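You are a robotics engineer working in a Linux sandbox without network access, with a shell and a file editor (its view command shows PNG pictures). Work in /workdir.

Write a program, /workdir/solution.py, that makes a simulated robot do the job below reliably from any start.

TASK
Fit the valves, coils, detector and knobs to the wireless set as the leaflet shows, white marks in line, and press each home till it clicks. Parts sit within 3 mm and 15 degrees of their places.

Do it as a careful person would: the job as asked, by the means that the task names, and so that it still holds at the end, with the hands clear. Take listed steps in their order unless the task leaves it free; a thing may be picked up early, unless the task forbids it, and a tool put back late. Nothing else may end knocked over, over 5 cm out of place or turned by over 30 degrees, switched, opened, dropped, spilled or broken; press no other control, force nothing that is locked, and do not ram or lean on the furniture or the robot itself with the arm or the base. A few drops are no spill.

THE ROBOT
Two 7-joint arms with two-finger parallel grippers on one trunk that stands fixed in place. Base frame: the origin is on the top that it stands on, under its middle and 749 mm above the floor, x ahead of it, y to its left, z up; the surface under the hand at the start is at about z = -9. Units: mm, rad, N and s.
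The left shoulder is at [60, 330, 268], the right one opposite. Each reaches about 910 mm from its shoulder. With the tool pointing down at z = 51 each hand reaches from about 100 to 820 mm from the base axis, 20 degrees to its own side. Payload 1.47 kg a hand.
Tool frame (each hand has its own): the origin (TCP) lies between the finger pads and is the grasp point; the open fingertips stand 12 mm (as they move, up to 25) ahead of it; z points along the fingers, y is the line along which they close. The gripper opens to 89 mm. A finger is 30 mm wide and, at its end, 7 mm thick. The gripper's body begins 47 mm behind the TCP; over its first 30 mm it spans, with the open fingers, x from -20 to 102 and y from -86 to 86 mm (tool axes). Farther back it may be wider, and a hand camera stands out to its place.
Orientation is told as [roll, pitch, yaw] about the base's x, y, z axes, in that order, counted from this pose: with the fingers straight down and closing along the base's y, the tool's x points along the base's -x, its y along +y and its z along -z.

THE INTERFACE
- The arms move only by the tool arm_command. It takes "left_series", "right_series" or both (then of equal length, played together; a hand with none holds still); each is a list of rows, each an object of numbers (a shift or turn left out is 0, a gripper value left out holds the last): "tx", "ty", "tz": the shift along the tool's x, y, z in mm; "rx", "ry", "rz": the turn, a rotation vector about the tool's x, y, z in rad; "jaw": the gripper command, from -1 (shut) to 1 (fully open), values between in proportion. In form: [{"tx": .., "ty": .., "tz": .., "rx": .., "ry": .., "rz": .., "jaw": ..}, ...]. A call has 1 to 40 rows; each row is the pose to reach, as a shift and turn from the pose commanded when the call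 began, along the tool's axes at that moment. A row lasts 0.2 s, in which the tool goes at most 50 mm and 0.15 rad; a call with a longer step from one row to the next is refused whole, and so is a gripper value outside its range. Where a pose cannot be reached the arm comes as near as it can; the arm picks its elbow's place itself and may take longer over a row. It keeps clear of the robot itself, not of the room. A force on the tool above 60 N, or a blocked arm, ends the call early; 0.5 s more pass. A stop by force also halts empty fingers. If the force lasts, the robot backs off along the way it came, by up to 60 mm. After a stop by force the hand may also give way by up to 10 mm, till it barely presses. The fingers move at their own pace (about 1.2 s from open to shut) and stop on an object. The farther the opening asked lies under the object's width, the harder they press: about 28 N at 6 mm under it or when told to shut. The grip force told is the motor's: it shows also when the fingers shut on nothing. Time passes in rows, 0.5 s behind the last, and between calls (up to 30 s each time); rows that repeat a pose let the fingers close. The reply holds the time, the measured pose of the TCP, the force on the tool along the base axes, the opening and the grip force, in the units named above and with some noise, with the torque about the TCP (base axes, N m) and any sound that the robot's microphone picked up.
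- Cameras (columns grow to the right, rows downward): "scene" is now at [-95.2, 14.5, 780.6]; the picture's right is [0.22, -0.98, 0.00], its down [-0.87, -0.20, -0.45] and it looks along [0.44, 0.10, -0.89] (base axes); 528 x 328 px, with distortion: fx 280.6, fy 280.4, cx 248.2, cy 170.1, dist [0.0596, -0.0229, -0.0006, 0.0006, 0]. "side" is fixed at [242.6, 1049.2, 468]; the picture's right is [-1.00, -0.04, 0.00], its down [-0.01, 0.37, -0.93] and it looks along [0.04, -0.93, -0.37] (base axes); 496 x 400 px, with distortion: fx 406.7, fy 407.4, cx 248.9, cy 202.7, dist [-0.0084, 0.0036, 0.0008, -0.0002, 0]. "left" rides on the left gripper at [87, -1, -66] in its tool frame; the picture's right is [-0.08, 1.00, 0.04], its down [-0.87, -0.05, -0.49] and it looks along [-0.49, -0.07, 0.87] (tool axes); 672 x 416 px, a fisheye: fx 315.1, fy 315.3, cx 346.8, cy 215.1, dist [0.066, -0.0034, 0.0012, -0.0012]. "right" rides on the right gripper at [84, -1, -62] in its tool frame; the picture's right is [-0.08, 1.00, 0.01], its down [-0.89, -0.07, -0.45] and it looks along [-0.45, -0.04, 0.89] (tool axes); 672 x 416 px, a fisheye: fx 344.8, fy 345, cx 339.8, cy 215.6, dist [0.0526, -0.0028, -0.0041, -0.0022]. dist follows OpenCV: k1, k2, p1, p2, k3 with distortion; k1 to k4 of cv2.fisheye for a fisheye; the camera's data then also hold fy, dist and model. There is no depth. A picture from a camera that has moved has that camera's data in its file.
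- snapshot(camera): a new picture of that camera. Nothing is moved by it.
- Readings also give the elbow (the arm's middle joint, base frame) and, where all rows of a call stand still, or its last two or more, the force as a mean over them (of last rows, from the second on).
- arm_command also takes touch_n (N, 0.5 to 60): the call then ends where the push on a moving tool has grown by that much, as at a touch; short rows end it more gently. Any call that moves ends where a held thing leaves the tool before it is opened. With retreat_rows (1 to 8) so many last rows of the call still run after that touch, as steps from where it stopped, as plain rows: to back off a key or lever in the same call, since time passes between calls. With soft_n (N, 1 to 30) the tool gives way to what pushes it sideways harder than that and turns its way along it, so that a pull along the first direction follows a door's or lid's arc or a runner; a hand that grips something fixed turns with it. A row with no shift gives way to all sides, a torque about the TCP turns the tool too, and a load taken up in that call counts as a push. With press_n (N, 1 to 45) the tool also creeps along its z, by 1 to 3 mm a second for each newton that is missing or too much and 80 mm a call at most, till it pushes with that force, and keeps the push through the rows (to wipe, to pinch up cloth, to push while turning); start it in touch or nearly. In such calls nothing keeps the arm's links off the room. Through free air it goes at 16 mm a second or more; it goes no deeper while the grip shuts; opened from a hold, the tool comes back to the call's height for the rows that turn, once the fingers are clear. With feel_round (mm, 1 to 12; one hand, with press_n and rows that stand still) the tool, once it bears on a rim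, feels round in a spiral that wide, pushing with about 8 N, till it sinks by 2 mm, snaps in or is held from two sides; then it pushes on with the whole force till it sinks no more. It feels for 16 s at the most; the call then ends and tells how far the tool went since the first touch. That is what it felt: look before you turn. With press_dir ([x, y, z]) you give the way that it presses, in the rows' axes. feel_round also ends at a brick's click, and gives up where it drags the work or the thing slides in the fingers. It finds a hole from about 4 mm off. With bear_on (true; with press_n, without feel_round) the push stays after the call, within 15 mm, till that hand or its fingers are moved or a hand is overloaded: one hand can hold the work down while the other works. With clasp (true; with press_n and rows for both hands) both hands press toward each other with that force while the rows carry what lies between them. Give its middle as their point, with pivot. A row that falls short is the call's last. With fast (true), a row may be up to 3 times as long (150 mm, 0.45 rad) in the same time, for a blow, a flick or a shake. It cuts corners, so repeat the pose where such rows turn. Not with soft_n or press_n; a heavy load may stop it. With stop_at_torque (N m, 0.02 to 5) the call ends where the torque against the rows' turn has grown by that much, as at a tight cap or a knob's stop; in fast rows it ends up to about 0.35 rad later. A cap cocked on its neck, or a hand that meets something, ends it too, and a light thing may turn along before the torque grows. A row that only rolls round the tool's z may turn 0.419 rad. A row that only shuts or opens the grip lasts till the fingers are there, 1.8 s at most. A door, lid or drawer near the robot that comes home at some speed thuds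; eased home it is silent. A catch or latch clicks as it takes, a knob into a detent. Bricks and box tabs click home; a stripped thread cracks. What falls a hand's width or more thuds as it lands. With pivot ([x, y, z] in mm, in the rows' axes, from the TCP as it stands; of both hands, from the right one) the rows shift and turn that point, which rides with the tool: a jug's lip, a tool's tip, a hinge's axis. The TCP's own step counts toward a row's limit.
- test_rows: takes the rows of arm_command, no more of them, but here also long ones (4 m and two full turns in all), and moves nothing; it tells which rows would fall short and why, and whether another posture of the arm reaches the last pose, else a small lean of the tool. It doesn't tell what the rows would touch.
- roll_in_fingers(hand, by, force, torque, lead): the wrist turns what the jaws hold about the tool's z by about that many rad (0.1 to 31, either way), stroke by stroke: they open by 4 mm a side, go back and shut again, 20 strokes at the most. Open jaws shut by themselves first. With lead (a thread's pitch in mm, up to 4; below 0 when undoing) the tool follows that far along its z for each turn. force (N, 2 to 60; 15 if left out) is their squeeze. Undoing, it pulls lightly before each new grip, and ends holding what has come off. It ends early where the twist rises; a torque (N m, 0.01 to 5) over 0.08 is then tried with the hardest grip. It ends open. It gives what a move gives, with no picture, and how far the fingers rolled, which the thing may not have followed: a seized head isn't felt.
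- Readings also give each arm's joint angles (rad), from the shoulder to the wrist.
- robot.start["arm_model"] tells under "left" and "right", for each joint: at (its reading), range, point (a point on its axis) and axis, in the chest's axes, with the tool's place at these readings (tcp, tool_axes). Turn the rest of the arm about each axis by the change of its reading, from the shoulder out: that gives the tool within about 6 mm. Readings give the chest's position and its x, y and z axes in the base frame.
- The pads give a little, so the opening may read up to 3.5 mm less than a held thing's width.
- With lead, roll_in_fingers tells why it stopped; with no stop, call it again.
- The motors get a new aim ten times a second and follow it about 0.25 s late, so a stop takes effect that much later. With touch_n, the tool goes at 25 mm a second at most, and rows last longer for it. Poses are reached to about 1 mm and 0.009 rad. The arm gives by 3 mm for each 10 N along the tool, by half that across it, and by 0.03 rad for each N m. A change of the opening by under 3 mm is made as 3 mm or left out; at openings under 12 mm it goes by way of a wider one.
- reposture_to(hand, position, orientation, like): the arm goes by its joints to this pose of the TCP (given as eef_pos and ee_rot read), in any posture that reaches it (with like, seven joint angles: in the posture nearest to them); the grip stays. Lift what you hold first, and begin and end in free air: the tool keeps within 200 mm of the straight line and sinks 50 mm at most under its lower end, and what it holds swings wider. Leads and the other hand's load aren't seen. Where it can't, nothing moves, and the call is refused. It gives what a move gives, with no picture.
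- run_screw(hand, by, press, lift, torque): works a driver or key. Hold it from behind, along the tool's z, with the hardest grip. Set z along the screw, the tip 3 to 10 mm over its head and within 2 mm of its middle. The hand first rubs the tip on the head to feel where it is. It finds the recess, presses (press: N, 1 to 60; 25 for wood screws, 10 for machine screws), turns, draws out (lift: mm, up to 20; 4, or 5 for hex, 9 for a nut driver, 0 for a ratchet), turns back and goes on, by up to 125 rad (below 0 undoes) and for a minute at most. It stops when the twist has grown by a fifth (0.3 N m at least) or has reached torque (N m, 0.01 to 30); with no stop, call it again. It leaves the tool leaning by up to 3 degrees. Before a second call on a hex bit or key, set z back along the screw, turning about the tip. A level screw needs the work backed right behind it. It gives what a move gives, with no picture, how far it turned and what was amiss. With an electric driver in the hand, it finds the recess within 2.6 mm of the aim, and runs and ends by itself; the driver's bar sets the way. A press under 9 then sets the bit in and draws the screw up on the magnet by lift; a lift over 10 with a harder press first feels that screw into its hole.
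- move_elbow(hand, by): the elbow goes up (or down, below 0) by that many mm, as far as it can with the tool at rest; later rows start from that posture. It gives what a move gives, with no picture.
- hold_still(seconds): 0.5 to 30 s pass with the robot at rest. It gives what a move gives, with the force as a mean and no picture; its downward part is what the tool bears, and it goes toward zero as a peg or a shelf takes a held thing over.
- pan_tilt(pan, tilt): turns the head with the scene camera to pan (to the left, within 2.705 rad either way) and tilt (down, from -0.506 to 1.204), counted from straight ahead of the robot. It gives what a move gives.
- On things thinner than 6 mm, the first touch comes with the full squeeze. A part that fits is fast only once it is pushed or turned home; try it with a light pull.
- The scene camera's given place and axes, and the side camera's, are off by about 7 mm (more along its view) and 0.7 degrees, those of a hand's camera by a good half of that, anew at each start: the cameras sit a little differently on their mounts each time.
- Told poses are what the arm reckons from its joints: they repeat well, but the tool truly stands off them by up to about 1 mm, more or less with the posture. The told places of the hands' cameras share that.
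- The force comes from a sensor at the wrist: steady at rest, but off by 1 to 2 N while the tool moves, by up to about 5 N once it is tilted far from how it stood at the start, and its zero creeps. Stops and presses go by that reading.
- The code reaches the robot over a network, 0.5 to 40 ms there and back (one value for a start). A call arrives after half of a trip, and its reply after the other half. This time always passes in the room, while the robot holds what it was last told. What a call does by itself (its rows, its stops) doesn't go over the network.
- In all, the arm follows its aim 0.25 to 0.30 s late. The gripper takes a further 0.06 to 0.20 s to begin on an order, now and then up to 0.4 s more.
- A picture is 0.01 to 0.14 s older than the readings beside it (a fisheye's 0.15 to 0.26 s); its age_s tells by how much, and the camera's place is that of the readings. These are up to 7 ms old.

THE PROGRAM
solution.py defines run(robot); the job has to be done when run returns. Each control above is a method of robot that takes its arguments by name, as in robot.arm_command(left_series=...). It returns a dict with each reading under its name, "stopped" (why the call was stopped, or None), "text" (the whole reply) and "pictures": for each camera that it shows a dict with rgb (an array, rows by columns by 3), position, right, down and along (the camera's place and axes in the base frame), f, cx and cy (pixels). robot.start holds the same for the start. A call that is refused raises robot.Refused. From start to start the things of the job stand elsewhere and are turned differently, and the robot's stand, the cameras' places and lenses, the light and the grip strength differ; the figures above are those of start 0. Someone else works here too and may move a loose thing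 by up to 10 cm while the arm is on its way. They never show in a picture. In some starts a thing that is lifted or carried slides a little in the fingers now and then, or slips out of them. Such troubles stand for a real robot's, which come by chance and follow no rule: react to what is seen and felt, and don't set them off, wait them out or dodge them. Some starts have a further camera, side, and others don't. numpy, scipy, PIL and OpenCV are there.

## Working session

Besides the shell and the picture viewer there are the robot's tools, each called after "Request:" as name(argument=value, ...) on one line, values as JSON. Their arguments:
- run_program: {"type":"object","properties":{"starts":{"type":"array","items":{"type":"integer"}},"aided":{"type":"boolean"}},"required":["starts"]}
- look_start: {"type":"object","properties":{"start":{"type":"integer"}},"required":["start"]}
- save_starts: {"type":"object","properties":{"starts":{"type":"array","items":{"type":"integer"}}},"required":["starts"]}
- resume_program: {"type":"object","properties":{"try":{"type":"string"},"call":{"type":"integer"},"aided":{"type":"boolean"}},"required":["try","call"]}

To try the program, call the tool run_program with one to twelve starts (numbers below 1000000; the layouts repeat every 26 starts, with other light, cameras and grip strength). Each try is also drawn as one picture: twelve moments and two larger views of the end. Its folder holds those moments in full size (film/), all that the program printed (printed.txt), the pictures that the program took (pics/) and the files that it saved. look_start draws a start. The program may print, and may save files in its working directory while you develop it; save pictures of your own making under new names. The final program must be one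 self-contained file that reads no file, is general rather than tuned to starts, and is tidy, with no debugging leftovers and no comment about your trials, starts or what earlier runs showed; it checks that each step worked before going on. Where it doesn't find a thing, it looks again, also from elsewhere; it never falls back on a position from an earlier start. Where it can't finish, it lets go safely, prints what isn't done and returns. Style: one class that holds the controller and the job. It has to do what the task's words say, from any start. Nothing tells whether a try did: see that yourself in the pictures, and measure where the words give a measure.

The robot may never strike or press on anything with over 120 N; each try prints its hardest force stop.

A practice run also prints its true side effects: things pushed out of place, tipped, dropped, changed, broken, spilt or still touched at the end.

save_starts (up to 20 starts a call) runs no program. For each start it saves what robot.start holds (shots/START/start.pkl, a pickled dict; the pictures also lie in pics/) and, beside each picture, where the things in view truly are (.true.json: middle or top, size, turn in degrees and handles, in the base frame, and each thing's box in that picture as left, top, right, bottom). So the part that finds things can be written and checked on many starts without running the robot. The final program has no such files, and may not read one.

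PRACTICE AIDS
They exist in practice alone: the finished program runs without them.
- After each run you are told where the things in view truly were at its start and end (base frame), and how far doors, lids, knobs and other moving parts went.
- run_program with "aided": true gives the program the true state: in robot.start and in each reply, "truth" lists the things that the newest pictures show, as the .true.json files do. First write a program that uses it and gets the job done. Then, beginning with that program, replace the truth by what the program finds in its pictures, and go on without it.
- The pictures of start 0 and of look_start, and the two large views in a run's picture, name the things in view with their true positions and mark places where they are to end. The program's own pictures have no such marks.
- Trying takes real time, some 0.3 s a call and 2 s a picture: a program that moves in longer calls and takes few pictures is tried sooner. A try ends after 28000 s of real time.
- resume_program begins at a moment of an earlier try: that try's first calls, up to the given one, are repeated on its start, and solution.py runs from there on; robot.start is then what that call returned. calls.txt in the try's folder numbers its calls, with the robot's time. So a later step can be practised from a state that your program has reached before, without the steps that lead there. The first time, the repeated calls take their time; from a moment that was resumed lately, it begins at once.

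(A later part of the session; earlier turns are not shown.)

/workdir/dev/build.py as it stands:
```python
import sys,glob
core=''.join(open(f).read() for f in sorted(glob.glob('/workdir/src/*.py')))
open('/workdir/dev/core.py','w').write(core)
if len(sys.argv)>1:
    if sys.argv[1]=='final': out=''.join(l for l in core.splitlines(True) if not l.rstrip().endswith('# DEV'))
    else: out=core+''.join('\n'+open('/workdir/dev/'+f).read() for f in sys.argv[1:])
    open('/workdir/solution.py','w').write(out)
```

Request:
resume_program(try="028_start431", call=267, aided=true)

```text
start 431: the program ran to its end; ended at 695 s after 176 calls; force stops 0; side effects: none; picture: runs/032_start431/film.png
truly, at the start (base frame, mm): wireless set middle [331.0, 19.0, 40.0], turned -84.0 degrees; green valve middle [157.0, -102.0, 16.0], turned 80.0 degrees; red valve middle [485.0, -9.0, 16.0], turned -21.0 degrees; blue valve middle [260.0, -255.0, 15.0], turned 42.0 degrees; yellow valve middle [169.0, -278.0, 15.0], turned -156.0 degrees; orange coil middle [293.0, 455.0, 7.0], turned 86.0 degrees; purple coil middle [452.0, 460.0, 7.0], turned -145.0 degrees; crystal detector middle [171.0, -10.0, 8.0], turned -100.0 degrees; tuning knob middle [70.0, 70.0, 11.0], turned 122.0 degrees; small knob middle [452.0, 307.0, 11.0], turned 143.0 degrees; tuning knob middle [96.0, 218.0, 11.0], turned 151.0 degrees; coil block middle [337.0, 292.0, 9.0], turned -92.0 degrees; valve block middle [385.0, -262.0, 5.0], turned 95.0 degrees; leaflet middle [646.0, 35.0, 138.0], turned -81.0 degrees
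truly, at the end (base frame, mm): wireless set middle [331.0, 19.0, 40.0], turned -84.0 degrees; green valve middle [157.0, -102.0, 16.0], turned 80.0 degrees; red valve middle [485.0, -9.0, 16.0], turned -21.0 degrees; blue valve middle [260.0, -255.0, 15.0], turned 42.0 degrees; yellow valve middle [169.0, -278.0, 15.0], turned -156.0 degrees; orange coil middle [293.0, 455.0, 7.0], turned 86.0 degrees; purple coil middle [452.0, 460.0, 7.0], turned -145.0 degrees; crystal detector middle [290.0, 71.0, 89.0], turned -84.0 degrees; tuning knob middle [308.0, -113.0, 78.0], turned -90.0 degrees; small knob middle [302.0, -56.0, 78.0], turned 57.0 degrees; tuning knob middle [295.0, 1.0, 78.0], turned -84.0 degrees; coil block middle [337.0, 292.0, 9.0], turned -92.0 degrees; leaflet middle [646.0, 35.0, 138.0], turned -81.0 degrees; valve block middle [385.0, -262.0, 5.0], turned 95.0 degrees
lay flat crystal detector [ 0. -0. -1.] 1.5851266140144222
fitted True
```

```bash
cd /workdir/dev; python3 build.py final; python3 lint.py; awk 'length>110' ../solution.py; grep -c DEV ../solution.py; wc -l ../solution.py; cp -r ../src ../bak/s3; cp ../solution.py ../bak/final3.py
```

```text
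unused def __init__
unused globals {'run'}
fit_part undefined {'trouble'}
run undefined {'trouble'}
attrs never read set() {None}
0
1996 ../solution.py
```

Request:
run_program(starts=[442,443,444,445,446,447,448,449,450,451,452,453])

```text
start 442: the program ran to its end; ended at 2404 s after 1172 calls; force stops 0; side effects: none; picture: runs/033_start442/film.png
truly, at the start (base frame, mm): wireless set middle [314.0, 73.0, 33.0], turned -101.0 degrees; green valve middle [151.0, 81.0, 8.0], turned 49.0 degrees; red valve middle [84.0, -189.0, 8.0], turned 82.0 degrees; blue valve middle [145.0, -62.0, 8.0], turned -45.0 degrees; yellow valve middle [449.0, -45.0, 8.0], turned -55.0 degrees; orange coil middle [397.0, 390.0, 0.0], turned -49.0 degrees; purple coil middle [223.0, 426.0, 0.0], turned -3.0 degrees; crystal detector middle [611.0, 448.0, 0.0], turned 75.0 degrees; tuning knob middle [603.0, 256.0, 3.0], turned -5.0 degrees; small knob middle [149.0, 255.0, 3.0], turned 75.0 degrees; tuning knob middle [509.0, 388.0, 3.0], turned 139.0 degrees; leaflet middle [607.0, 16.0, 114.0], turned -102.0 degrees; coil block middle [387.0, 308.0, 1.0], turned -105.0 degrees; valve block middle [277.0, -207.0, -3.0], turned -104.0 degrees
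truly, at the end (base frame, mm): wireless set middle [315.0, 74.0, 33.0], turned -100.0 degrees; green valve middle [346.0, -2.0, 101.0], turned -100.0 degrees; red valve middle [368.0, 122.0, 101.0], turned -102.0 degrees; blue valve middle [334.0, -63.0, 101.0], turned -101.0 degrees; yellow valve middle [357.0, 60.0, 101.0], turned -101.0 degrees; orange coil middle [381.0, 191.0, 102.0], turned -101.0 degrees; purple coil middle [302.0, 205.0, 96.0], turned -101.0 degrees; crystal detector middle [149.0, 117.0, 18.0], turned -34.0 degrees; tuning knob middle [253.0, -48.0, 72.0], turned -101.0 degrees; small knob middle [264.0, 10.0, 72.0], turned 72.0 degrees; tuning knob middle [274.0, 67.0, 72.0], turned -103.0 degrees
The crystal detector is not fitted: it is nowhere to be seen.

start 443: the program ran to its end; ended at 1360 s after 895 calls; force stops 0; side effects: none; picture: runs/033_start443/film.png
truly, at the start (base frame, mm): wireless set middle [314.0, 96.0, 39.0], turned -80.0 degrees; green valve middle [552.0, -212.0, 13.0], turned 117.0 degrees; red valve middle [395.0, -321.0, 14.0], turned 147.0 degrees; blue valve middle [279.0, -243.0, 20.0], turned 150.0 degrees; yellow valve middle [212.0, -150.0, 13.0], turned -131.0 degrees; orange coil middle [399.0, 382.0, 5.0], turned -43.0 degrees; purple coil middle [475.0, 445.0, 5.0], turned -162.0 degrees; crystal detector middle [254.0, 486.0, 5.0], turned 84.0 degrees; tuning knob middle [58.0, 202.0, 8.0], turned -75.0 degrees; small knob middle [90.0, 475.0, 8.0], turned 89.0 degrees; tuning knob middle [323.0, 491.0, 8.0], turned -157.0 degrees; leaflet middle [574.0, 144.0, 127.0], turned -85.0 degrees; coil block middle [266.0, 355.0, 6.0], turned -77.0 degrees; valve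 block middle [358.0, -190.0, 2.0], turned -81.0 degrees
truly, at the end (base frame, mm): wireless set middle [315.0, 96.0, 39.0], turned -80.0 degrees; green valve middle [371.0, 36.0, 107.0], turned -79.0 degrees; red valve middle [348.0, 160.0, 107.0], turned -80.0 degrees; blue valve middle [383.0, -26.0, 107.0], turned -79.0 degrees; yellow valve middle [360.0, 98.0, 107.0], turned -79.0 degrees; orange coil middle [336.0, 230.0, 108.0], turned -79.0 degrees; purple coil middle [256.0, 215.0, 102.0], turned -79.0 degrees; crystal detector middle [268.0, 146.0, 89.0], turned -80.0 degrees; tuning knob middle [300.0, -41.0, 78.0], turned -80.0 degrees; small knob middle [290.0, 17.0, 78.0], turned -75.0 degrees; tuning knob middle [279.0, 75.0, 78.0], turned -78.0 degrees

start 444: the program ran to its end; ended at 2497 s after 1412 calls; force stops 0; side effects: none; picture: runs/033_start444/film.png
truly, at the start (base frame, mm): wireless set middle [296.0, 174.0, 37.0], turned -80.0 degrees; green valve middle [457.0, 135.0, 14.0], turned -75.0 degrees; red valve middle [111.0, -64.0, 14.0], turned 164.0 degrees; blue valve middle [184.0, -194.0, 14.0], turned 159.0 degrees; yellow valve middle [513.0, -147.0, 14.0], turned 19.0 degrees; orange coil middle [400.0, 385.0, 6.0], turned -158.0 degrees; purple coil middle [436.0, 561.0, 6.0], turned 111.0 degrees; crystal detector middle [207.0, 601.0, 6.0], turned -169.0 degrees; tuning knob middle [94.0, 494.0, 9.0], turned -108.0 degrees; small knob middle [151.0, 194.0, 9.0], turned -4.0 degrees; tuning knob middle [281.0, 514.0, 9.0], turned 51.0 degrees; leaflet middle [581.0, 243.0, 137.0], turned -78.0 degrees; coil block middle [278.0, 413.0, 7.0], turned -83.0 degrees; valve block middle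 [358.0, -139.0, 3.0], turned -65.0 degrees
truly, at the end (base frame, mm): wireless set middle [296.0, 174.0, 37.0], turned -80.0 degrees; green valve middle [348.0, 117.0, 101.0], turned -80.0 degrees; red valve middle [328.0, 234.0, 101.0], turned -79.0 degrees; blue valve middle [359.0, 59.0, 101.0], turned -80.0 degrees; yellow valve middle [338.0, 175.0, 101.0], turned -81.0 degrees; orange coil middle [317.0, 298.0, 102.0], turned -81.0 degrees; purple coil middle [241.0, 285.0, 96.0], turned -80.0 degrees; crystal detector middle [253.0, 220.0, 85.0], turned -80.0 degrees; tuning knob middle [282.0, 45.0, 74.0], turned -80.0 degrees; small knob middle [160.0, 283.0, 9.0], turned -12.0 degrees; tuning knob middle [263.0, 154.0, 74.0], turned -79.0 degrees
The small knob is not fitted: no hand can take it where it lies.

start 445: the program ran to its end; ended at 1601 s after 1022 calls; force stops 0; side effects: none; picture: runs/033_start445/film.png
truly, at the start (base frame, mm): wireless set middle [296.0, -15.0, 39.0], turned -80.0 degrees; green valve middle [544.0, -218.0, 16.0], turned -87.0 degrees; red valve middle [230.0, -337.0, 16.0], turned 146.0 degrees; blue valve middle [432.0, -443.0, 16.0], turned -126.0 degrees; yellow valve middle [497.0, -287.0, 16.0], turned 94.0 degrees; orange coil middle [421.0, 207.0, 8.0], turned 161.0 degrees; purple coil middle [424.0, 415.0, 8.0], turned -87.0 degrees; crystal detector middle [426.0, 59.0, 8.0], turned 78.0 degrees; tuning knob middle [62.0, 84.0, 11.0], turned 99.0 degrees; small knob middle [341.0, 334.0, 11.0], turned -127.0 degrees; tuning knob middle [226.0, 351.0, 11.0], turned 177.0 degrees; coil block middle [294.0, 236.0, 38.0], turned 98.0 degrees; leaflet middle [617.0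, 54.0, 127.0], turned -77.0 degrees; valve block middle [359.0, -309.0, 6.0], turned -76.0 degrees
truly, at the end (base frame, mm): wireless set middle [296.0, -15.0, 39.0], turned -80.0 degrees; green valve middle [348.0, -71.0, 103.0], turned -80.0 degrees; red valve middle [327.0, 44.0, 103.0], turned -80.0 degrees; blue valve middle [358.0, -129.0, 103.0], turned -80.0 degrees; yellow valve middle [337.0, -14.0, 103.0], turned -80.0 degrees; orange coil middle [317.0, 109.0, 104.0], turned 100.0 degrees; purple coil middle [242.0, 96.0, 98.0], turned -80.0 degrees; crystal detector middle [253.0, 32.0, 86.0], turned -81.0 degrees; tuning knob middle [263.0, -34.0, 76.0], turned -84.0 degrees; small knob middle [272.0, -88.0, 76.0], turned 157.0 degrees; tuning knob middle [281.0, -143.0, 76.0], turned -80.0 degrees

start 446: the program ran to its end; ended at 1348 s after 921 calls; force stops 0; side effects: none; picture: runs/033_start446/film.png
truly, at the start (base frame, mm): 
truly, at the end (base frame, mm): wireless set middle [299.0, 207.0, 41.0], turned -79.0 degrees; green valve middle [354.0, 149.0, 107.0], turned -80.0 degrees; red valve middle [331.0, 270.0, 107.0], turned -81.0 degrees; blue valve middle [365.0, 88.0, 107.0], turned -80.0 degrees; yellow valve middle [342.0, 209.0, 107.0], turned -79.0 degrees; orange coil middle [319.0, 337.0, 108.0], turned -79.0 degrees; purple coil middle [241.0, 322.0, 102.0], turned 101.0 degrees; crystal detector middle [253.0, 255.0, 90.0], turned -79.0 degrees; tuning knob middle [285.0, 74.0, 79.0], turned -79.0 degrees; small knob middle [275.0, 130.0, 79.0], turned 88.0 degrees; tuning knob middle [264.0, 186.0, 79.0], turned -80.0 degrees

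start 447: the program ran to its end; ended at 1140 s after 728 calls; force stops 0; side effects: none; picture: runs/033_start447/film.png
truly, at the start (base frame, mm): wireless set middle [247.0, 51.0, 42.0], turned 78.0 degrees; green valve middle [452.0, -125.0, 16.0], turned 74.0 degrees; red valve middle [150.0, -251.0, 16.0], turned 119.0 degrees; blue valve middle [442.0, -379.0, 15.0], turned 129.0 degrees; yellow valve middle [458.0, -251.0, 16.0], turned -95.0 degrees; orange coil middle [387.0, 440.0, 7.0], turned 51.0 degrees; purple coil middle [660.0, 396.0, 7.0], turned 162.0 degrees; crystal detector middle [454.0, -7.0, 7.0], turned -171.0 degrees; tuning knob middle [467.0, 159.0, 10.0], turned -98.0 degrees; small knob middle [192.0, 294.0, 10.0], turned -4.0 degrees; tuning knob middle [562.0, 346.0, 10.0], turned 91.0 degrees; coil block middle [406.0, 300.0, 8.0], turned -101.0 degrees; leaflet middle [651.0, -52.0, 135.0], turned -96.0 degrees; valve block middle [312.0, -250.0, 4.0], turned -103.0 degrees
truly, at the end (base frame, mm): wireless set middle [247.0, 51.0, 42.0], turned 78.0 degrees; green valve middle [217.0, 132.0, 114.0], turned 79.0 degrees; red valve middle [189.0, 2.0, 114.0], turned 75.0 degrees; blue valve middle [230.0, 198.0, 114.0], turned 78.0 degrees; yellow valve middle [203.0, 67.0, 114.0], turned 78.0 degrees; orange coil middle [173.0, -71.0, 115.0], turned -103.0 degrees; purple coil middle [258.0, -88.0, 109.0], turned -102.0 degrees; crystal detector middle [273.0, -16.0, 95.0], turned -102.0 degrees; tuning knob middle [316.0, 180.0, 83.0], turned 79.0 degrees; small knob middle [303.0, 119.0, 83.0], turned -1.0 degrees; tuning knob middle [290.0, 58.0, 83.0], turned 78.0 degrees

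start 448: the program ran to its end; ended at 1722 s after 986 calls; force stops 0; side effects: none; picture: runs/033_start448/film.png
truly, at the start (base frame, mm): wireless set middle [231.0, -103.0, 34.0], turned 94.0 degrees; green valve middle [444.0, -12.0, 8.0], turned 81.0 degrees; red valve middle [468.0, -273.0, 8.0], turned -63.0 degrees; blue valve middle [481.0, -370.0, 8.0], turned 155.0 degrees; yellow valve middle [450.0, -151.0, 8.0], turned 97.0 degrees; orange coil middle [256.0, 367.0, -1.0], turned -148.0 degrees; purple coil middle [127.0, 234.0, 0.0], turned -65.0 degrees; crystal detector middle [232.0, 172.0, 0.0], turned -145.0 degrees; tuning knob middle [553.0, 312.0, 3.0], turned 122.0 degrees; small knob middle [211.0, 120.0, 3.0], turned 172.0 degrees; tuning knob middle [375.0, 281.0, 3.0], turned 51.0 degrees; leaflet middle [644.0, 6.0, 116.0], turned -95.0 degrees; coil block middle [346.0, 161.0, 1.0], turned -91.0 degrees; valve block middle [357.0, -388.0, -3.0], turned -86.0 degrees
truly, at the end (base frame, mm): wireless set middle [231.0, -103.0, 34.0], turned 94.0 degrees; green valve middle [180.0, -34.0, 105.0], turned 92.0 degrees; red valve middle [189.0, -165.0, 105.0], turned 94.0 degrees; blue valve middle [177.0, 31.0, 105.0], turned 94.0 degrees; yellow valve middle [185.0, -100.0, 105.0], turned 93.0 degrees; orange coil middle [193.0, -238.0, 106.0], turned -87.0 degrees; purple coil middle [278.0, -233.0, 100.0], turned -86.0 degrees; crystal detector middle [273.0, -160.0, 86.0], turned 93.0 degrees; tuning knob middle [270.0, -86.0, 75.0], turned 101.0 degrees; small knob middle [267.0, -25.0, 75.0], turned 170.0 degrees; tuning knob middle [263.0, 37.0, 75.0], turned 95.0 degrees

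start 449: the program ran to its end; ended at 1310 s after 810 calls; force stops 0; side effects: none; picture: runs/033_start449/film.png
truly, at the start (base frame, mm): wireless set middle [365.0, 90.0, 33.0], turned -98.0 degrees; green valve middle [408.0, -200.0, 10.0], turned 123.0 degrees; red valve middle [100.0, -115.0, 10.0], turned -70.0 degrees; blue valve middle [161.0, -6.0, 10.0], turned -37.0 degrees; yellow valve middle [234.0, -295.0, 10.0], turned -67.0 degrees; orange coil middle [294.0, 478.0, 2.0], turned 62.0 degrees; purple coil middle [652.0, 457.0, 2.0], turned 167.0 degrees; crystal detector middle [164.0, 172.0, 2.0], turned -47.0 degrees; tuning knob middle [519.0, 423.0, 5.0], turned 3.0 degrees; small knob middle [591.0, 280.0, 5.0], turned -52.0 degrees; tuning knob middle [418.0, 472.0, 5.0], turned 29.0 degrees; leaflet middle [659.0, -18.0, 130.0], turned -109.0 degrees; coil block middle [434.0, 336.0, 3.0], turned -103.0 degrees; valve block middle [294.0, -190.0, 0.0], turned -104.0 degrees
truly, at the end (base frame, mm): wireless set middle [365.0, 90.0, 33.0], turned -98.0 degrees; green valve middle [396.0, 20.0, 96.0], turned -99.0 degrees; red valve middle [413.0, 136.0, 96.0], turned -99.0 degrees; blue valve middle [388.0, -37.0, 96.0], turned -97.0 degrees; yellow valve middle [405.0, 78.0, 96.0], turned -98.0 degrees; orange coil middle [423.0, 200.0, 97.0], turned -98.0 degrees; purple coil middle [349.0, 211.0, 91.0], turned -98.0 degrees; crystal detector middle [339.0, 147.0, 79.0], turned -98.0 degrees; tuning knob middle [328.0, 82.0, 69.0], turned -99.0 degrees; small knob middle [320.0, 28.0, 69.0], turned -84.0 degrees; tuning knob middle [312.0, -26.0, 69.0], turned -98.0 degrees

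start 450: the program ran to its end; ended at 1285 s after 808 calls; force stops 0; side effects: none; picture: runs/033_start450/film.png
truly, at the start (base frame, mm): wireless set middle [280.0, 203.0, 39.0], turned 87.0 degrees; green valve middle [267.0, -206.0, 13.0], turned -104.0 degrees; red valve middle [406.0, -41.0, 13.0], turned 7.0 degrees; blue valve middle [261.0, -116.0, 46.0], turned -108.0 degrees; yellow valve middle [87.0, -6.0, 13.0], turned -174.0 degrees; orange coil middle [188.0, 607.0, 4.0], turned 101.0 degrees; purple coil middle [138.0, 487.0, 4.0], turned 87.0 degrees; crystal detector middle [332.0, 570.0, 5.0], turned -91.0 degrees; tuning knob middle [402.0, 678.0, 8.0], turned 66.0 degrees; small knob middle [430.0, 349.0, 8.0], turned -23.0 degrees; tuning knob middle [410.0, 542.0, 8.0], turned 80.0 degrees; leaflet middle [581.0, 170.0, 131.0], turned -93.0 degrees; valve block middle [305.0, -88.0, 1.0], turned -100.0 degrees
truly, at the end (base frame, mm): wireless set middle [280.0, 203.0, 39.0], turned 87.0 degrees; green valve middle [238.0, 276.0, 110.0], turned 84.0 degrees; red valve middle [231.0, 146.0, 109.0], turned 87.0 degrees; blue valve middle [242.0, 342.0, 110.0], turned 88.0 degrees; yellow valve middle [235.0, 212.0, 109.0], turned 88.0 degrees; orange coil middle [227.0, 74.0, 110.0], turned -93.0 degrees; purple coil middle [311.0, 70.0, 104.0], turned -93.0 degrees; crystal detector middle [315.0, 142.0, 91.0], turned -93.0 degrees; tuning knob middle [321.0, 216.0, 79.0], turned 79.0 degrees; small knob middle [324.0, 277.0, 79.0], turned -35.0 degrees; tuning knob middle [327.0, 338.0, 79.0], turned 86.0 degrees

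start 451: the program ran to its end; ended at 1142 s after 760 calls; force stops 0; side effects: none; picture: runs/033_start451/film.png
truly, at the start (base frame, mm): wireless set middle [311.0, 131.0, 38.0], turned -92.0 degrees; green valve middle [348.0, -304.0, 15.0], turned 180.0 degrees; red valve middle [435.0, -91.0, 15.0], turned -177.0 degrees; blue valve middle [147.0, -95.0, 15.0], turned 72.0 degrees; yellow valve middle [149.0, 16.0, 15.0], turned 147.0 degrees; orange coil middle [334.0, 519.0, 8.0], turned -109.0 degrees; purple coil middle [572.0, 451.0, 8.0], turned 86.0 degrees; crystal detector middle [194.0, 361.0, 8.0], turned 84.0 degrees; tuning knob middle [166.0, 488.0, 11.0], turned 147.0 degrees; small knob middle [428.0, 214.0, 11.0], turned -6.0 degrees; tuning knob middle [519.0, 375.0, 11.0], turned 72.0 degrees; coil block middle [347.0, 389.0, 9.0], turned -89.0 degrees; leaflet middle [608.0, 18.0, 136.0], turned -98.0 degrees; valve block middle [321.0, -156.0, 5.0], turned -92.0 degrees
truly, at the end (base frame, mm): wireless set middle [311.0, 131.0, 38.0], turned -92.0 degrees; green valve middle [350.0, 66.0, 101.0], turned -91.0 degrees; red valve middle [353.0, 182.0, 101.0], turned -91.0 degrees; blue valve middle [348.0, 8.0, 101.0], turned -92.0 degrees; yellow valve middle [351.0, 124.0, 101.0], turned -90.0 degrees; orange coil middle [355.0, 246.0, 102.0], turned -91.0 degrees; purple coil middle [281.0, 248.0, 96.0], turned -92.0 degrees; crystal detector middle [279.0, 184.0, 84.0], turned -92.0 degrees; tuning knob middle [272.0, 10.0, 74.0], turned -90.0 degrees; small knob middle [274.0, 64.0, 74.0], turned -14.0 degrees; tuning knob middle [275.0, 119.0, 74.0], turned -92.0 degrees

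start 452: the program ran to its end; ended at 1334 s after 826 calls; force stops 0; side effects: none; picture: runs/033_start452/film.png
truly, at the start (base frame, mm): wireless set middle [518.0, -201.0, 37.0], turned -134.0 degrees; green valve middle [882.0, 95.0, 11.0], turned 97.0 degrees; red valve middle [771.0, -184.0, 11.0], turned 112.0 degrees; blue valve middle [916.0, -235.0, 11.0], turned -145.0 degrees; yellow valve middle [696.0, 78.0, 11.0], turned -163.0 degrees; orange coil middle [547.0, 104.0, 3.0], turned 85.0 degrees; purple coil middle [234.0, -160.0, 3.0], turned 35.0 degrees; crystal detector middle [213.0, -52.0, 3.0], turned 170.0 degrees; tuning knob middle [132.0, -227.0, 6.0], turned 58.0 degrees; small knob middle [165.0, 163.0, 6.0], turned 7.0 degrees; tuning knob middle [154.0, 73.0, 6.0], turned -21.0 degrees; coil block middle [309.0, 4.0, 4.0], turned -4.0 degrees
truly, at the end (base frame, mm): wireless set middle [518.0, -201.0, 37.0], turned -134.0 degrees; green valve middle [501.0, -284.0, 108.0], turned -132.0 degrees; red valve middle [592.0, -190.0, 108.0], turned -133.0 degrees; blue valve middle [456.0, -331.0, 108.0], turned -134.0 degrees; yellow valve middle [547.0, -237.0, 108.0], turned -135.0 degrees; orange coil middle [643.0, -138.0, 109.0], turned 46.0 degrees; purple coil middle [582.0, -80.0, 102.0], turned 46.0 degrees; crystal detector middle [532.0, -132.0, 89.0], turned 46.0 degrees; tuning knob middle [394.0, -271.0, 78.0], turned -134.0 degrees; small knob middle [436.0, -227.0, 78.0], turned -33.0 degrees; tuning knob middle [479.0, -183.0, 78.0], turned -134.0 degrees

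start 453: the program ran to its end; ended at 1204 s after 813 calls; force stops 0; side effects: none; picture: runs/033_start453/film.png
truly, at the start (base frame, mm): wireless set middle [528.0, 36.0, 37.0], turned -107.0 degrees; green valve middle [372.0, -184.0, 14.0], turned 44.0 degrees; red valve middle [239.0, 104.0, 14.0], turned 63.0 degrees; blue valve middle [128.0, -140.0, 14.0], turned -7.0 degrees; yellow valve middle [242.0, -186.0, 14.0], turned 134.0 degrees; orange coil middle [555.0, -247.0, 7.0], turned 179.0 degrees; purple coil middle [671.0, -74.0, 7.0], turned -93.0 degrees; crystal detector middle [900.0, -369.0, 7.0], turned -44.0 degrees; tuning knob middle [749.0, -338.0, 10.0], turned -23.0 degrees; small knob middle [814.0, 69.0, 10.0], turned 99.0 degrees; tuning knob middle [764.0, -443.0, 10.0], turned 43.0 degrees; leaflet middle [407.0, -412.0, 134.0], turned 173.0 degrees; valve block middle [213.0, -45.0, 4.0], turned 123.0 degrees; coil block middle [730.0, -197.0, 8.0], turned 164.0 degrees
truly, at the end (base frame, mm): wireless set middle [528.0, 36.0, 37.0], turned -107.0 degrees; green valve middle [549.0, -37.0, 101.0], turned -107.0 degrees; red valve middle [582.0, 75.0, 100.0], turned -106.0 degrees; blue valve middle [532.0, -93.0, 100.0], turned -106.0 degrees; yellow valve middle [565.0, 19.0, 100.0], turned -107.0 degrees; orange coil middle [601.0, 137.0, 101.0], turned 73.0 degrees; purple coil middle [529.0, 158.0, 96.0], turned 73.0 degrees; crystal detector middle [511.0, 96.0, 84.0], turned 73.0 degrees; tuning knob middle [458.0, -71.0, 74.0], turned -106.0 degrees; small knob middle [474.0, -19.0, 74.0], turned -14.0 degrees; tuning knob middle [490.0, 34.0, 74.0], turned -107.0 degrees
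```

```bash
cd /workdir; ls; ls dev bak; wc -l solution.py src/*
```

```text
bak
dev
pics
runs
shots
solution.py
src
start0
v
bak:
final3.py
s1
s2
s3

dev:
base0.py
build.py
cam0.py
core.py
data.py
ed.py
kin0.py
lg.sh
lint.py
log5.pk
m_parts.py
m_set.py
m_set2.py
metro.py
mont.py
par15.pk
par15b.pk
proxy.py
pv.py
rep.pk
self.pk
show.py
sm.sh
t1.py
t10.py
t11.py
t12.py
t13.py
t14.py
t15.py
t16.py
t17.py
t18.py
t19.py
t2.py
t3.py
t4.py
t4b.py
t4c.py
t5.py
t6.py
t7.py
t8.py
t9.py
tblk.py
tdeck.py
tdrop.py
tgrip.py
tmem.py
tmp.py
tmp2.py
troute.py
truth_dump.py
tself.py
tset.py
tslip.py
tspot.py
tsurvey.py
tyaw.py
x_drop.py
x_exp.py
x_flip.py
x_res.py
x_run.py
x_survey.py
x_true.py
  1996 solution.py
   130 src/a_geometry.py
   205 src/b1_things.py
   417 src/b2_vision.py
   156 src/c_arm.py
     9 src/d_const.py
   311 src/e_motion.py
   320 src/f_look.py
   145 src/g_plan.py
   333 src/h_job.py
  4022 total
```

```bash
cd /workdir; cat src/h_job.py
```

```text
    # ------------------------------------------------------------ handling a part

    def holds(self, hand, part, slack=np.inf):
        squeezes = self.reading[hand + "_gripper_force"] > 3
        return squeezes and abs(self.opening(hand) - part.grips.width) < slack

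    def at_seat(self, part):
        distance, angle = apart(part.pose, self.seats(part))
        return bool(((distance < 3) & (angle < deg(15))).any())

    def take(self, part):
        """Finds a part and picks it up, or first drags it clear if it lies too close to something."""
        self.locate(part)
        if part.edgewise and abs(part.pose[2, 1]) < 0.4 and part.pose[2, 2] < 0.5 and self.lay_flat(part):
            return
        if part.name == "small knob":
            self.find_foot(part)
        part.grips = part.grip_kinds[-1 if part.pose[2, 2] < -0.7 else 0]
        if part.marked and stands(part):
            self.read_mark(part)
        plan = self.plan_transfer(part)
        keep(self, part)  # DEV
        if plan.taking > 11 + 9 * part.moves:
            part.missed_at.append(apply(part.pose, part.middle))
            if self.drag(part):
                return
        if np.isinf(plan.cost):
            raise RuntimeError("no hand can take it where it lies")
        print("PLAN", part.name, plan.hand, plan.final, round(plan.cost, 1), plan.dbg, part.pose[:3, 3], plan.goal[:3, 3])  # DEV
        hand = plan.hand
        self.set_jaw(hand, part.grips.width + 2 * PLAY)
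        self.travel(hand, plan.over_part)
        self.confirm(part, self.look(hand))
        tool = part.pose @ plan.grip
        self.move(hand, self.lifted(tool, 35), step=15)
        touched = self.move(hand, tool, step=8, touch_n=7)
        if apart(self.tool(hand), tool)[0] < 3.5:
            if touched:
                self.rise(hand, 1)
            self.set_jaw(hand, part.grips.width - 9)
        if not self.holds(hand, part, slack=4.5):
            self.mishaps.append((hand, plan.over_part))
            part.missed_at.append(apply(part.pose, part.middle))
            self.set_jaw(hand, part.grips.width + 2 * PLAY)
            raise RuntimeError("the fingers missed it")
        grip = inverse(self.tool(hand)) @ part.pose
        grip[1, 3] = inverse(plan.grip)[1, 3]
        self.held = Record(hand=hand, part=part, grip=grip)
        if part.astray and self.rise(hand, 12, step=2, touch_n=7):
            part.missed_at.append(apply(part.pose, part.middle))
            part.fitted = self.at_seat(part)
            self.let_go(part.pose)
            raise RuntimeError("it does not come away")
        self.rise(hand, LIFT, step=12)
        self.measure_grip(self.look(hand))

    def touch(self, part, points, move, opening=0):
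        """Sets the fingertips on a point, best the first, with room for a move; gives the hand."""
        options = []
        for hand, (index, point) in itertools.product(HANDS, enumerate(points)):
            tools, fall = shift(point) @ fingertip_poses(opening), (point[2] - self.table - 5) * move.any()
            balls, others = hand_balls(opening, opening, self.mount[hand]), self.obstacles(hand, part)
            beside = point[2] < self.table + 6
            cost, postures = self.reach(hand, tools, balls, self.obstacles(hand) if beside else others, LIFT)
            for share in 0.5, 1:
                good = np.isfinite(cost)
                later = shift(share * (move - fall * Z)) @ tools[good]
                cost[good] = np.maximum(cost[good], self.reach(hand, later, balls, others, LIFT)[0])
            cost += 15 * (1 + tools[:, 2, 2]) + 1.5 * index
            options.append((cost.min(), hand, postures[cost.argmin()], tools[cost.argmin()]))
        cost, hand, posture, tool = min(options, key=lambda option: option[0])
        if np.isinf(cost):
            return None
        self.set_jaw(hand, opening)
        self.travel(hand, posture)
        self.mishaps.append((hand, posture))
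        self.move(hand, self.lifted(tool, 30), step=8, touch_n=4)
        if not self.move(hand, self.lifted(tool, 3), step=2.5, touch_n=3):
            self.move(hand, shift(-8 * Z) @ tool, step=1.5, touch_n=3)
        return hand

    def drag(self, part):
        """Draws a part nearer or into the open with the fingertips; tells if it could.

        By turns they bear on top of it or rake it from behind; what would roll is always raked.
        On the large coil they stand a little apart, so as not to wedge in its hole.
        """
        hull, middle, waist = apply(part.pose, part.hull), apply(part.pose, part.middle), part.grips.waist
        along = {"coil": (waist, 18, 2 * waist - 18), "valve": (14, waist)}.get(part.kind, [14])
        on_top = apply(part.pose, np.outer(along, Z))
        on_top[:, 2] = hull[:, 2].max()
        on_top[0, 2] -= 8 * (part.kind == "coil")
        rolls = part.kind in ("knob", "valve") and abs(part.pose[2, 2]) < 0.7
        rakes = times_missed(part, middle) % 2 == (part.kind == "knob")
        for move in self.drags(part, rolls):
            points, way, opening = on_top, unit(move), 14 * (part.name == "orange coil")
            if rakes or rolls and abs(way @ part.pose[:3, 2]) < 0.97:
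                points = middle - np.outer(((middle - hull) @ way).max() + np.array([9, 20, 33]), way)
                points[:, 2], move, opening = self.table + 5, min(norm(move) + 10, 70) * way, 0
            hand = self.touch(part, points, move, opening)
            if hand:
                say("drag" if points is on_top else "rake", part.name, move.round(), self.aim[hand][:3, 2])  # DEV
                self.move(hand, shift(move) @ self.aim[hand], step=4, press_n=5 if points is on_top else 3,
                          press_dir=(-self.aim[hand][2, :3]).tolist())
                self.set_jaw(hand, opening / 2)
                self.rise(hand, LIFT)
                part.pose, part.moves = shift(move) @ part.pose, part.moves + 0.3
                return True
        return False

    def lay_flat(self, part):
        """Takes a plug that has landed on a narrow side by its base and tips it over; tells if it could."""
        base, width, options = apply(part.pose, 7 * Z), 18 * self.scale, []
        foot = np.r_[base[:2], apply(part.pose, part.hull)[:, 2].min()]
        ways = unit(np.outer((-1, 1), part.pose[:3, 1] * (1, 1, 0)))
        for hand, closing, way in itertools.product(HANDS, ways, ways):
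            tool = frame(closing, -Z, base + (tip_ahead(width) - 4) * Z)
            tipping = turn(deg(48) * np.cross(Z, way), foot + 20 * way)
            cost, postures = self.reach(hand, np.array([tool, shift(-7 * Z) @ tipping @ tool]),
                                        hand_balls(width + 2 * PLAY, width, self.mount[hand]),
                                        self.obstacles(hand, part), LIFT, margin=-1)
            options.append((cost.sum(), hand, postures[0], tool, tipping))
        cost, hand, posture, tool, tipping = min(options, key=lambda option: option[0])
        if np.isinf(cost):
            return False
        say("lay flat", part.name, part.pose[2, :3].round(2), cost)  # DEV
        self.set_jaw(hand, width + 2 * PLAY)
        self.travel(hand, posture)
        self.move(hand, tool, step=8, touch_n=4)
        self.set_jaw(hand, width - 5)
        self.move(hand, tipping @ self.aim[hand], step=4, touch_n=10)
        self.move(hand, shift(-12 * Z) @ self.aim[hand], step=1, touch_n=3)
        self.set_jaw(hand, width + 2 * PLAY)
        self.move(hand, self.aim[hand] @ shift(-30 * Z), step=5)
        self.rise(hand, LIFT)
        part.pose, part.astray = self.floor_under(part, tipping @ part.pose), True
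        return True

    def measure_grip(self, view):
        """Checks how the part lies in the fingers, and finds it anew if it has slid or swung in them."""
        held, part = self.held, self.held.part
        if not self.holds(held.hand, part):
            raise RuntimeError("it slipped out of the fingers")
        was = view.tool @ held.grip  # DEV
        pose = pose_in_hand(view, part, held.grip)
        if part.kind == "valve" and stands(part):
            angle, plainness = mark_angle([view], part, pose, self.scale)
            print("  mark in hand", np.degrees(angle), plainness)  # DEV
            if plainness > 0.3:
                pose = pose @ turn(angle * Z)
        print("grip", (inverse(view.tool) @ pose - held.grip)[:3, 3], np.degrees(rotation_of(inverse(view.tool) @ pose @ inverse(held.grip))), off(part, pose))  # DEV
        dump("grip", view, part, was, pose, self.deck, self.scale)  # DEV
        held.grip = inverse(view.tool) @ pose

    def let_go(self, pose):
        """Opens the fingers on a part that now rests in a pose, and lifts them clear."""
        hand, part, self.held = self.held.hand, self.held.part, None
        part.pose = pose
        self.set_jaw(hand, part.grips.width + 2 * PLAY)
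        self.rise(hand, LIFT, step=12)

    def deliver(self, part):
        """Carries the held part to its seat, or to a spot from which it can be taken better."""
        plan = self.plan_transfer(part)
        if np.isinf(plan.cost):
            self.put_away()
            raise RuntimeError("there is no place to bring it to")
        print("GOAL", part.name, plan.final, round(plan.cost, 1), plan.goal[:3, 3])  # DEV
        self.travel(plan.hand, plan.over_goal)
        view = self.look(plan.hand)
        self.measure_grip(view)
        if plan.final:
            self.insert(part, plan.hand, self.follow_set(view) @ plan.goal)
        else:
            self.set_down(part, plan.hand, plan.goal)

    def set_down(self, part, hand, goal):
        tool = goal @ inverse(self.held.grip)
        if self.move(hand, shift(8 * Z) @ tool, step=8, touch_n=5):
            self.measure_grip(self.look(hand))
            self.furniture.append(obstacle("unknown", box(goal[:3, 3], np.full(3, 40))))
            raise RuntimeError("something lies where it was to be put down")
        self.move(hand, shift(-5 * Z) @ tool, step=1, touch_n=3)
        part.moves, part.misses, part.astray = part.moves + 1, 0, False
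        self.let_go(goal)

    def press(self, part, hand, home, idle):
        """Presses down ever harder, giving way sideways, till the part clicks or the fingers slide.

        Gives how far the tool has stayed above the height at which the part would be home.
        """
        for _ in range(30):
            force = self.force(hand) - idle
            left = self.tool(hand)[2, 3] - home
            if left < -4.5 or force[2] > (8 if part.fitted else 48 if left < 7 else 22):
                break
            if self.move(hand, shift(np.r_[0.15 * force[:2], -1.5]) @ self.aim[hand], rest=2):
                break
        say("PRESS", part.name, part.fitted, round(force[2]), round(left, 1)) if not part.fitted else print("PRESS", part.name, force, left)  # DEV
        self.move(hand, self.tool(hand), step=4)
        return left

    def line_up(self, hand, tool):
        """Brings the tool to a pose close by, making up for what the arm falls short."""
        for _ in range(3):
            self.move(hand, tool, step=4, rest=1)
            self.aim[hand] = self.tool(hand)
            if norm((self.aim[hand] - tool)[:2, 3]) < 0.5:
                break

    def feel_in(self, part, hand, tool):
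        """Sets the held part lightly on its seat, on one spot after another, till it sinks in."""
        for offset in probes() @ frame(tool[:3, 1], Z, 0)[:3, :2].T:
            self.line_up(hand, shift(offset + (part.entry + 4) * Z) @ tool)
            self.move(hand, shift(offset + (part.entry - 6) * Z) @ tool, step=1.5, touch_n=5)
            depth = part.entry + (tool - self.tool(hand))[2, 3]
            print("probe", offset[:2], round(depth, 1))  # DEV
            if depth > 3.5:
                return True
            self.rise(hand, 5, step=4)
            if depth < -3.5:
                break
        return False

    def insert(self, part, hand, goal):
        """Lines the held part up over its seat, feels it in and presses it home."""
        if part.kind == "valve":
            goal = goal @ turn(deg((0, 5, -5)[part.misses % 3]) * Z)
        self.move(hand, shift((part.entry + HOVER) * Z) @ goal @ inverse(self.held.grip), step=12, touch_n=7)
        view, idle = self.look(hand), self.force(hand)
        self.measure_grip(view)
        goal = self.follow_set(view) @ goal
        tool, self.set_checked = goal @ inverse(self.held.grip), False
        left = self.press(part, hand, tool[2, 3], idle) if self.feel_in(part, hand, tool) else part.entry
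        if left > 7 and not part.fitted:
            part.misses += 1
            raise RuntimeError("it did not find its way in")
        part.seated = True
        self.let_go(goal)

    def press_from_above(self, part):
        """Presses a part that sits in its seat but has not clicked, with the shut fingertips."""
        part.seated, part.astray = False, True
        top = apply(part.pose, part.hull[:, 2].max() * Z)
        hand = self.touch(part, [top], np.zeros(3))
        if not hand:
            raise RuntimeError("no hand can press it")
        fingertips = apply(self.tool(hand), grid((-15, 15), (-7, 7), [tip_ahead(0)]))[:, 2].min()
        self.press(part, hand, self.tool(hand)[2, 3] + top[2] - fingertips, self.force(hand))
        self.rise(hand, LIFT)
        if not part.fitted:
            raise RuntimeError("it does not click")

    def floor_under(self, part, pose):
        """The pose in which a part comes to lie if it sinks straight down from a pose."""
        height = max((floor.height for floor in self.floors() if distance_to(floor.sides, pose[:2, 3]) < 10),
                     default=self.table)
        return shift((height - apply(pose, part.hull)[:, 2].min()) * Z) @ pose

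    def back_off(self):
        """After a failed step: gives up a part that has left the fingers, and lifts a low hand."""
        held = self.held
        if held and not self.holds(held.hand, held.part):
            held.part.astray = True
            self.let_go(self.floor_under(held.part, self.tool(held.hand) @ held.grip))
        for hand in HANDS:
            if self.tool(hand)[2, 3] < 180:
                self.rise(hand, 40, step=12)

    def put_away(self):
        """Lowers the held part till it rests on something, and lets it go."""
        hand, part, grip = self.held.hand, self.held.part, self.held.grip
        self.move(hand, self.floor_under(part, self.tool(hand) @ grip) @ inverse(grip), step=8, touch_n=4)
        part.astray = True
        self.let_go(self.tool(hand) @ grip)

    # ------------------------------------------------------------ the whole job

    def next_step(self, part):
        if self.held:
            self.deliver(part)
        elif part.seated:
            self.press_from_above(part)
        else:
            self.take(part)

    def fit_part(self, part):
        """Takes one step after another with a part till it has clicked home, or leaves it be."""
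        for _ in range(24):
            if part.fitted:
                break
            try:
                self.next_step(part)
            except LookupError as trouble:
                say("LOST", part.name, repr(trouble)[:90])  # DEV
                part.trouble = trouble
                break
            except (RuntimeError, ValueError, self.robot.Refused) as trouble:
                say("TROUBLE", part.name, str(trouble)[:90] if isinstance(trouble, RuntimeError) else _tb.format_exc()[-600:])  # DEV
                self.troubles = getattr(self, "troubles", 0) + 1  # DEV
                part.trouble = trouble
                self.back_off()
                assert self.troubles < 14, "stuck"  # DEV
        if self.held:
            self.put_away()

    def withdraw(self):
        """Lets go and parks the arms; one that finds no way there is lifted clear."""
        if self.held:
            self.put_away()
        for hand in HANDS:
            try:
                self.park(hand)
            except (RuntimeError, TimeoutError):
                self.rise(hand, 60)

    def run(self):
        try:
            self.take_stock()
            for part in 2 * self.parts:
                self.fit_part(part)
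        except (RuntimeError, TimeoutError, ValueError, self.robot.Refused) as trouble:
            print(f"The job is not done: {trouble}.")
        self.withdraw()
        for part in self.parts:
            if not part.fitted:
                print(f"The {part.name} is not fitted: {part.trouble}.")
                say("NOT FITTED", part.name)  # DEV


def run(robot):
    WirelessSetJob(robot).run()
```

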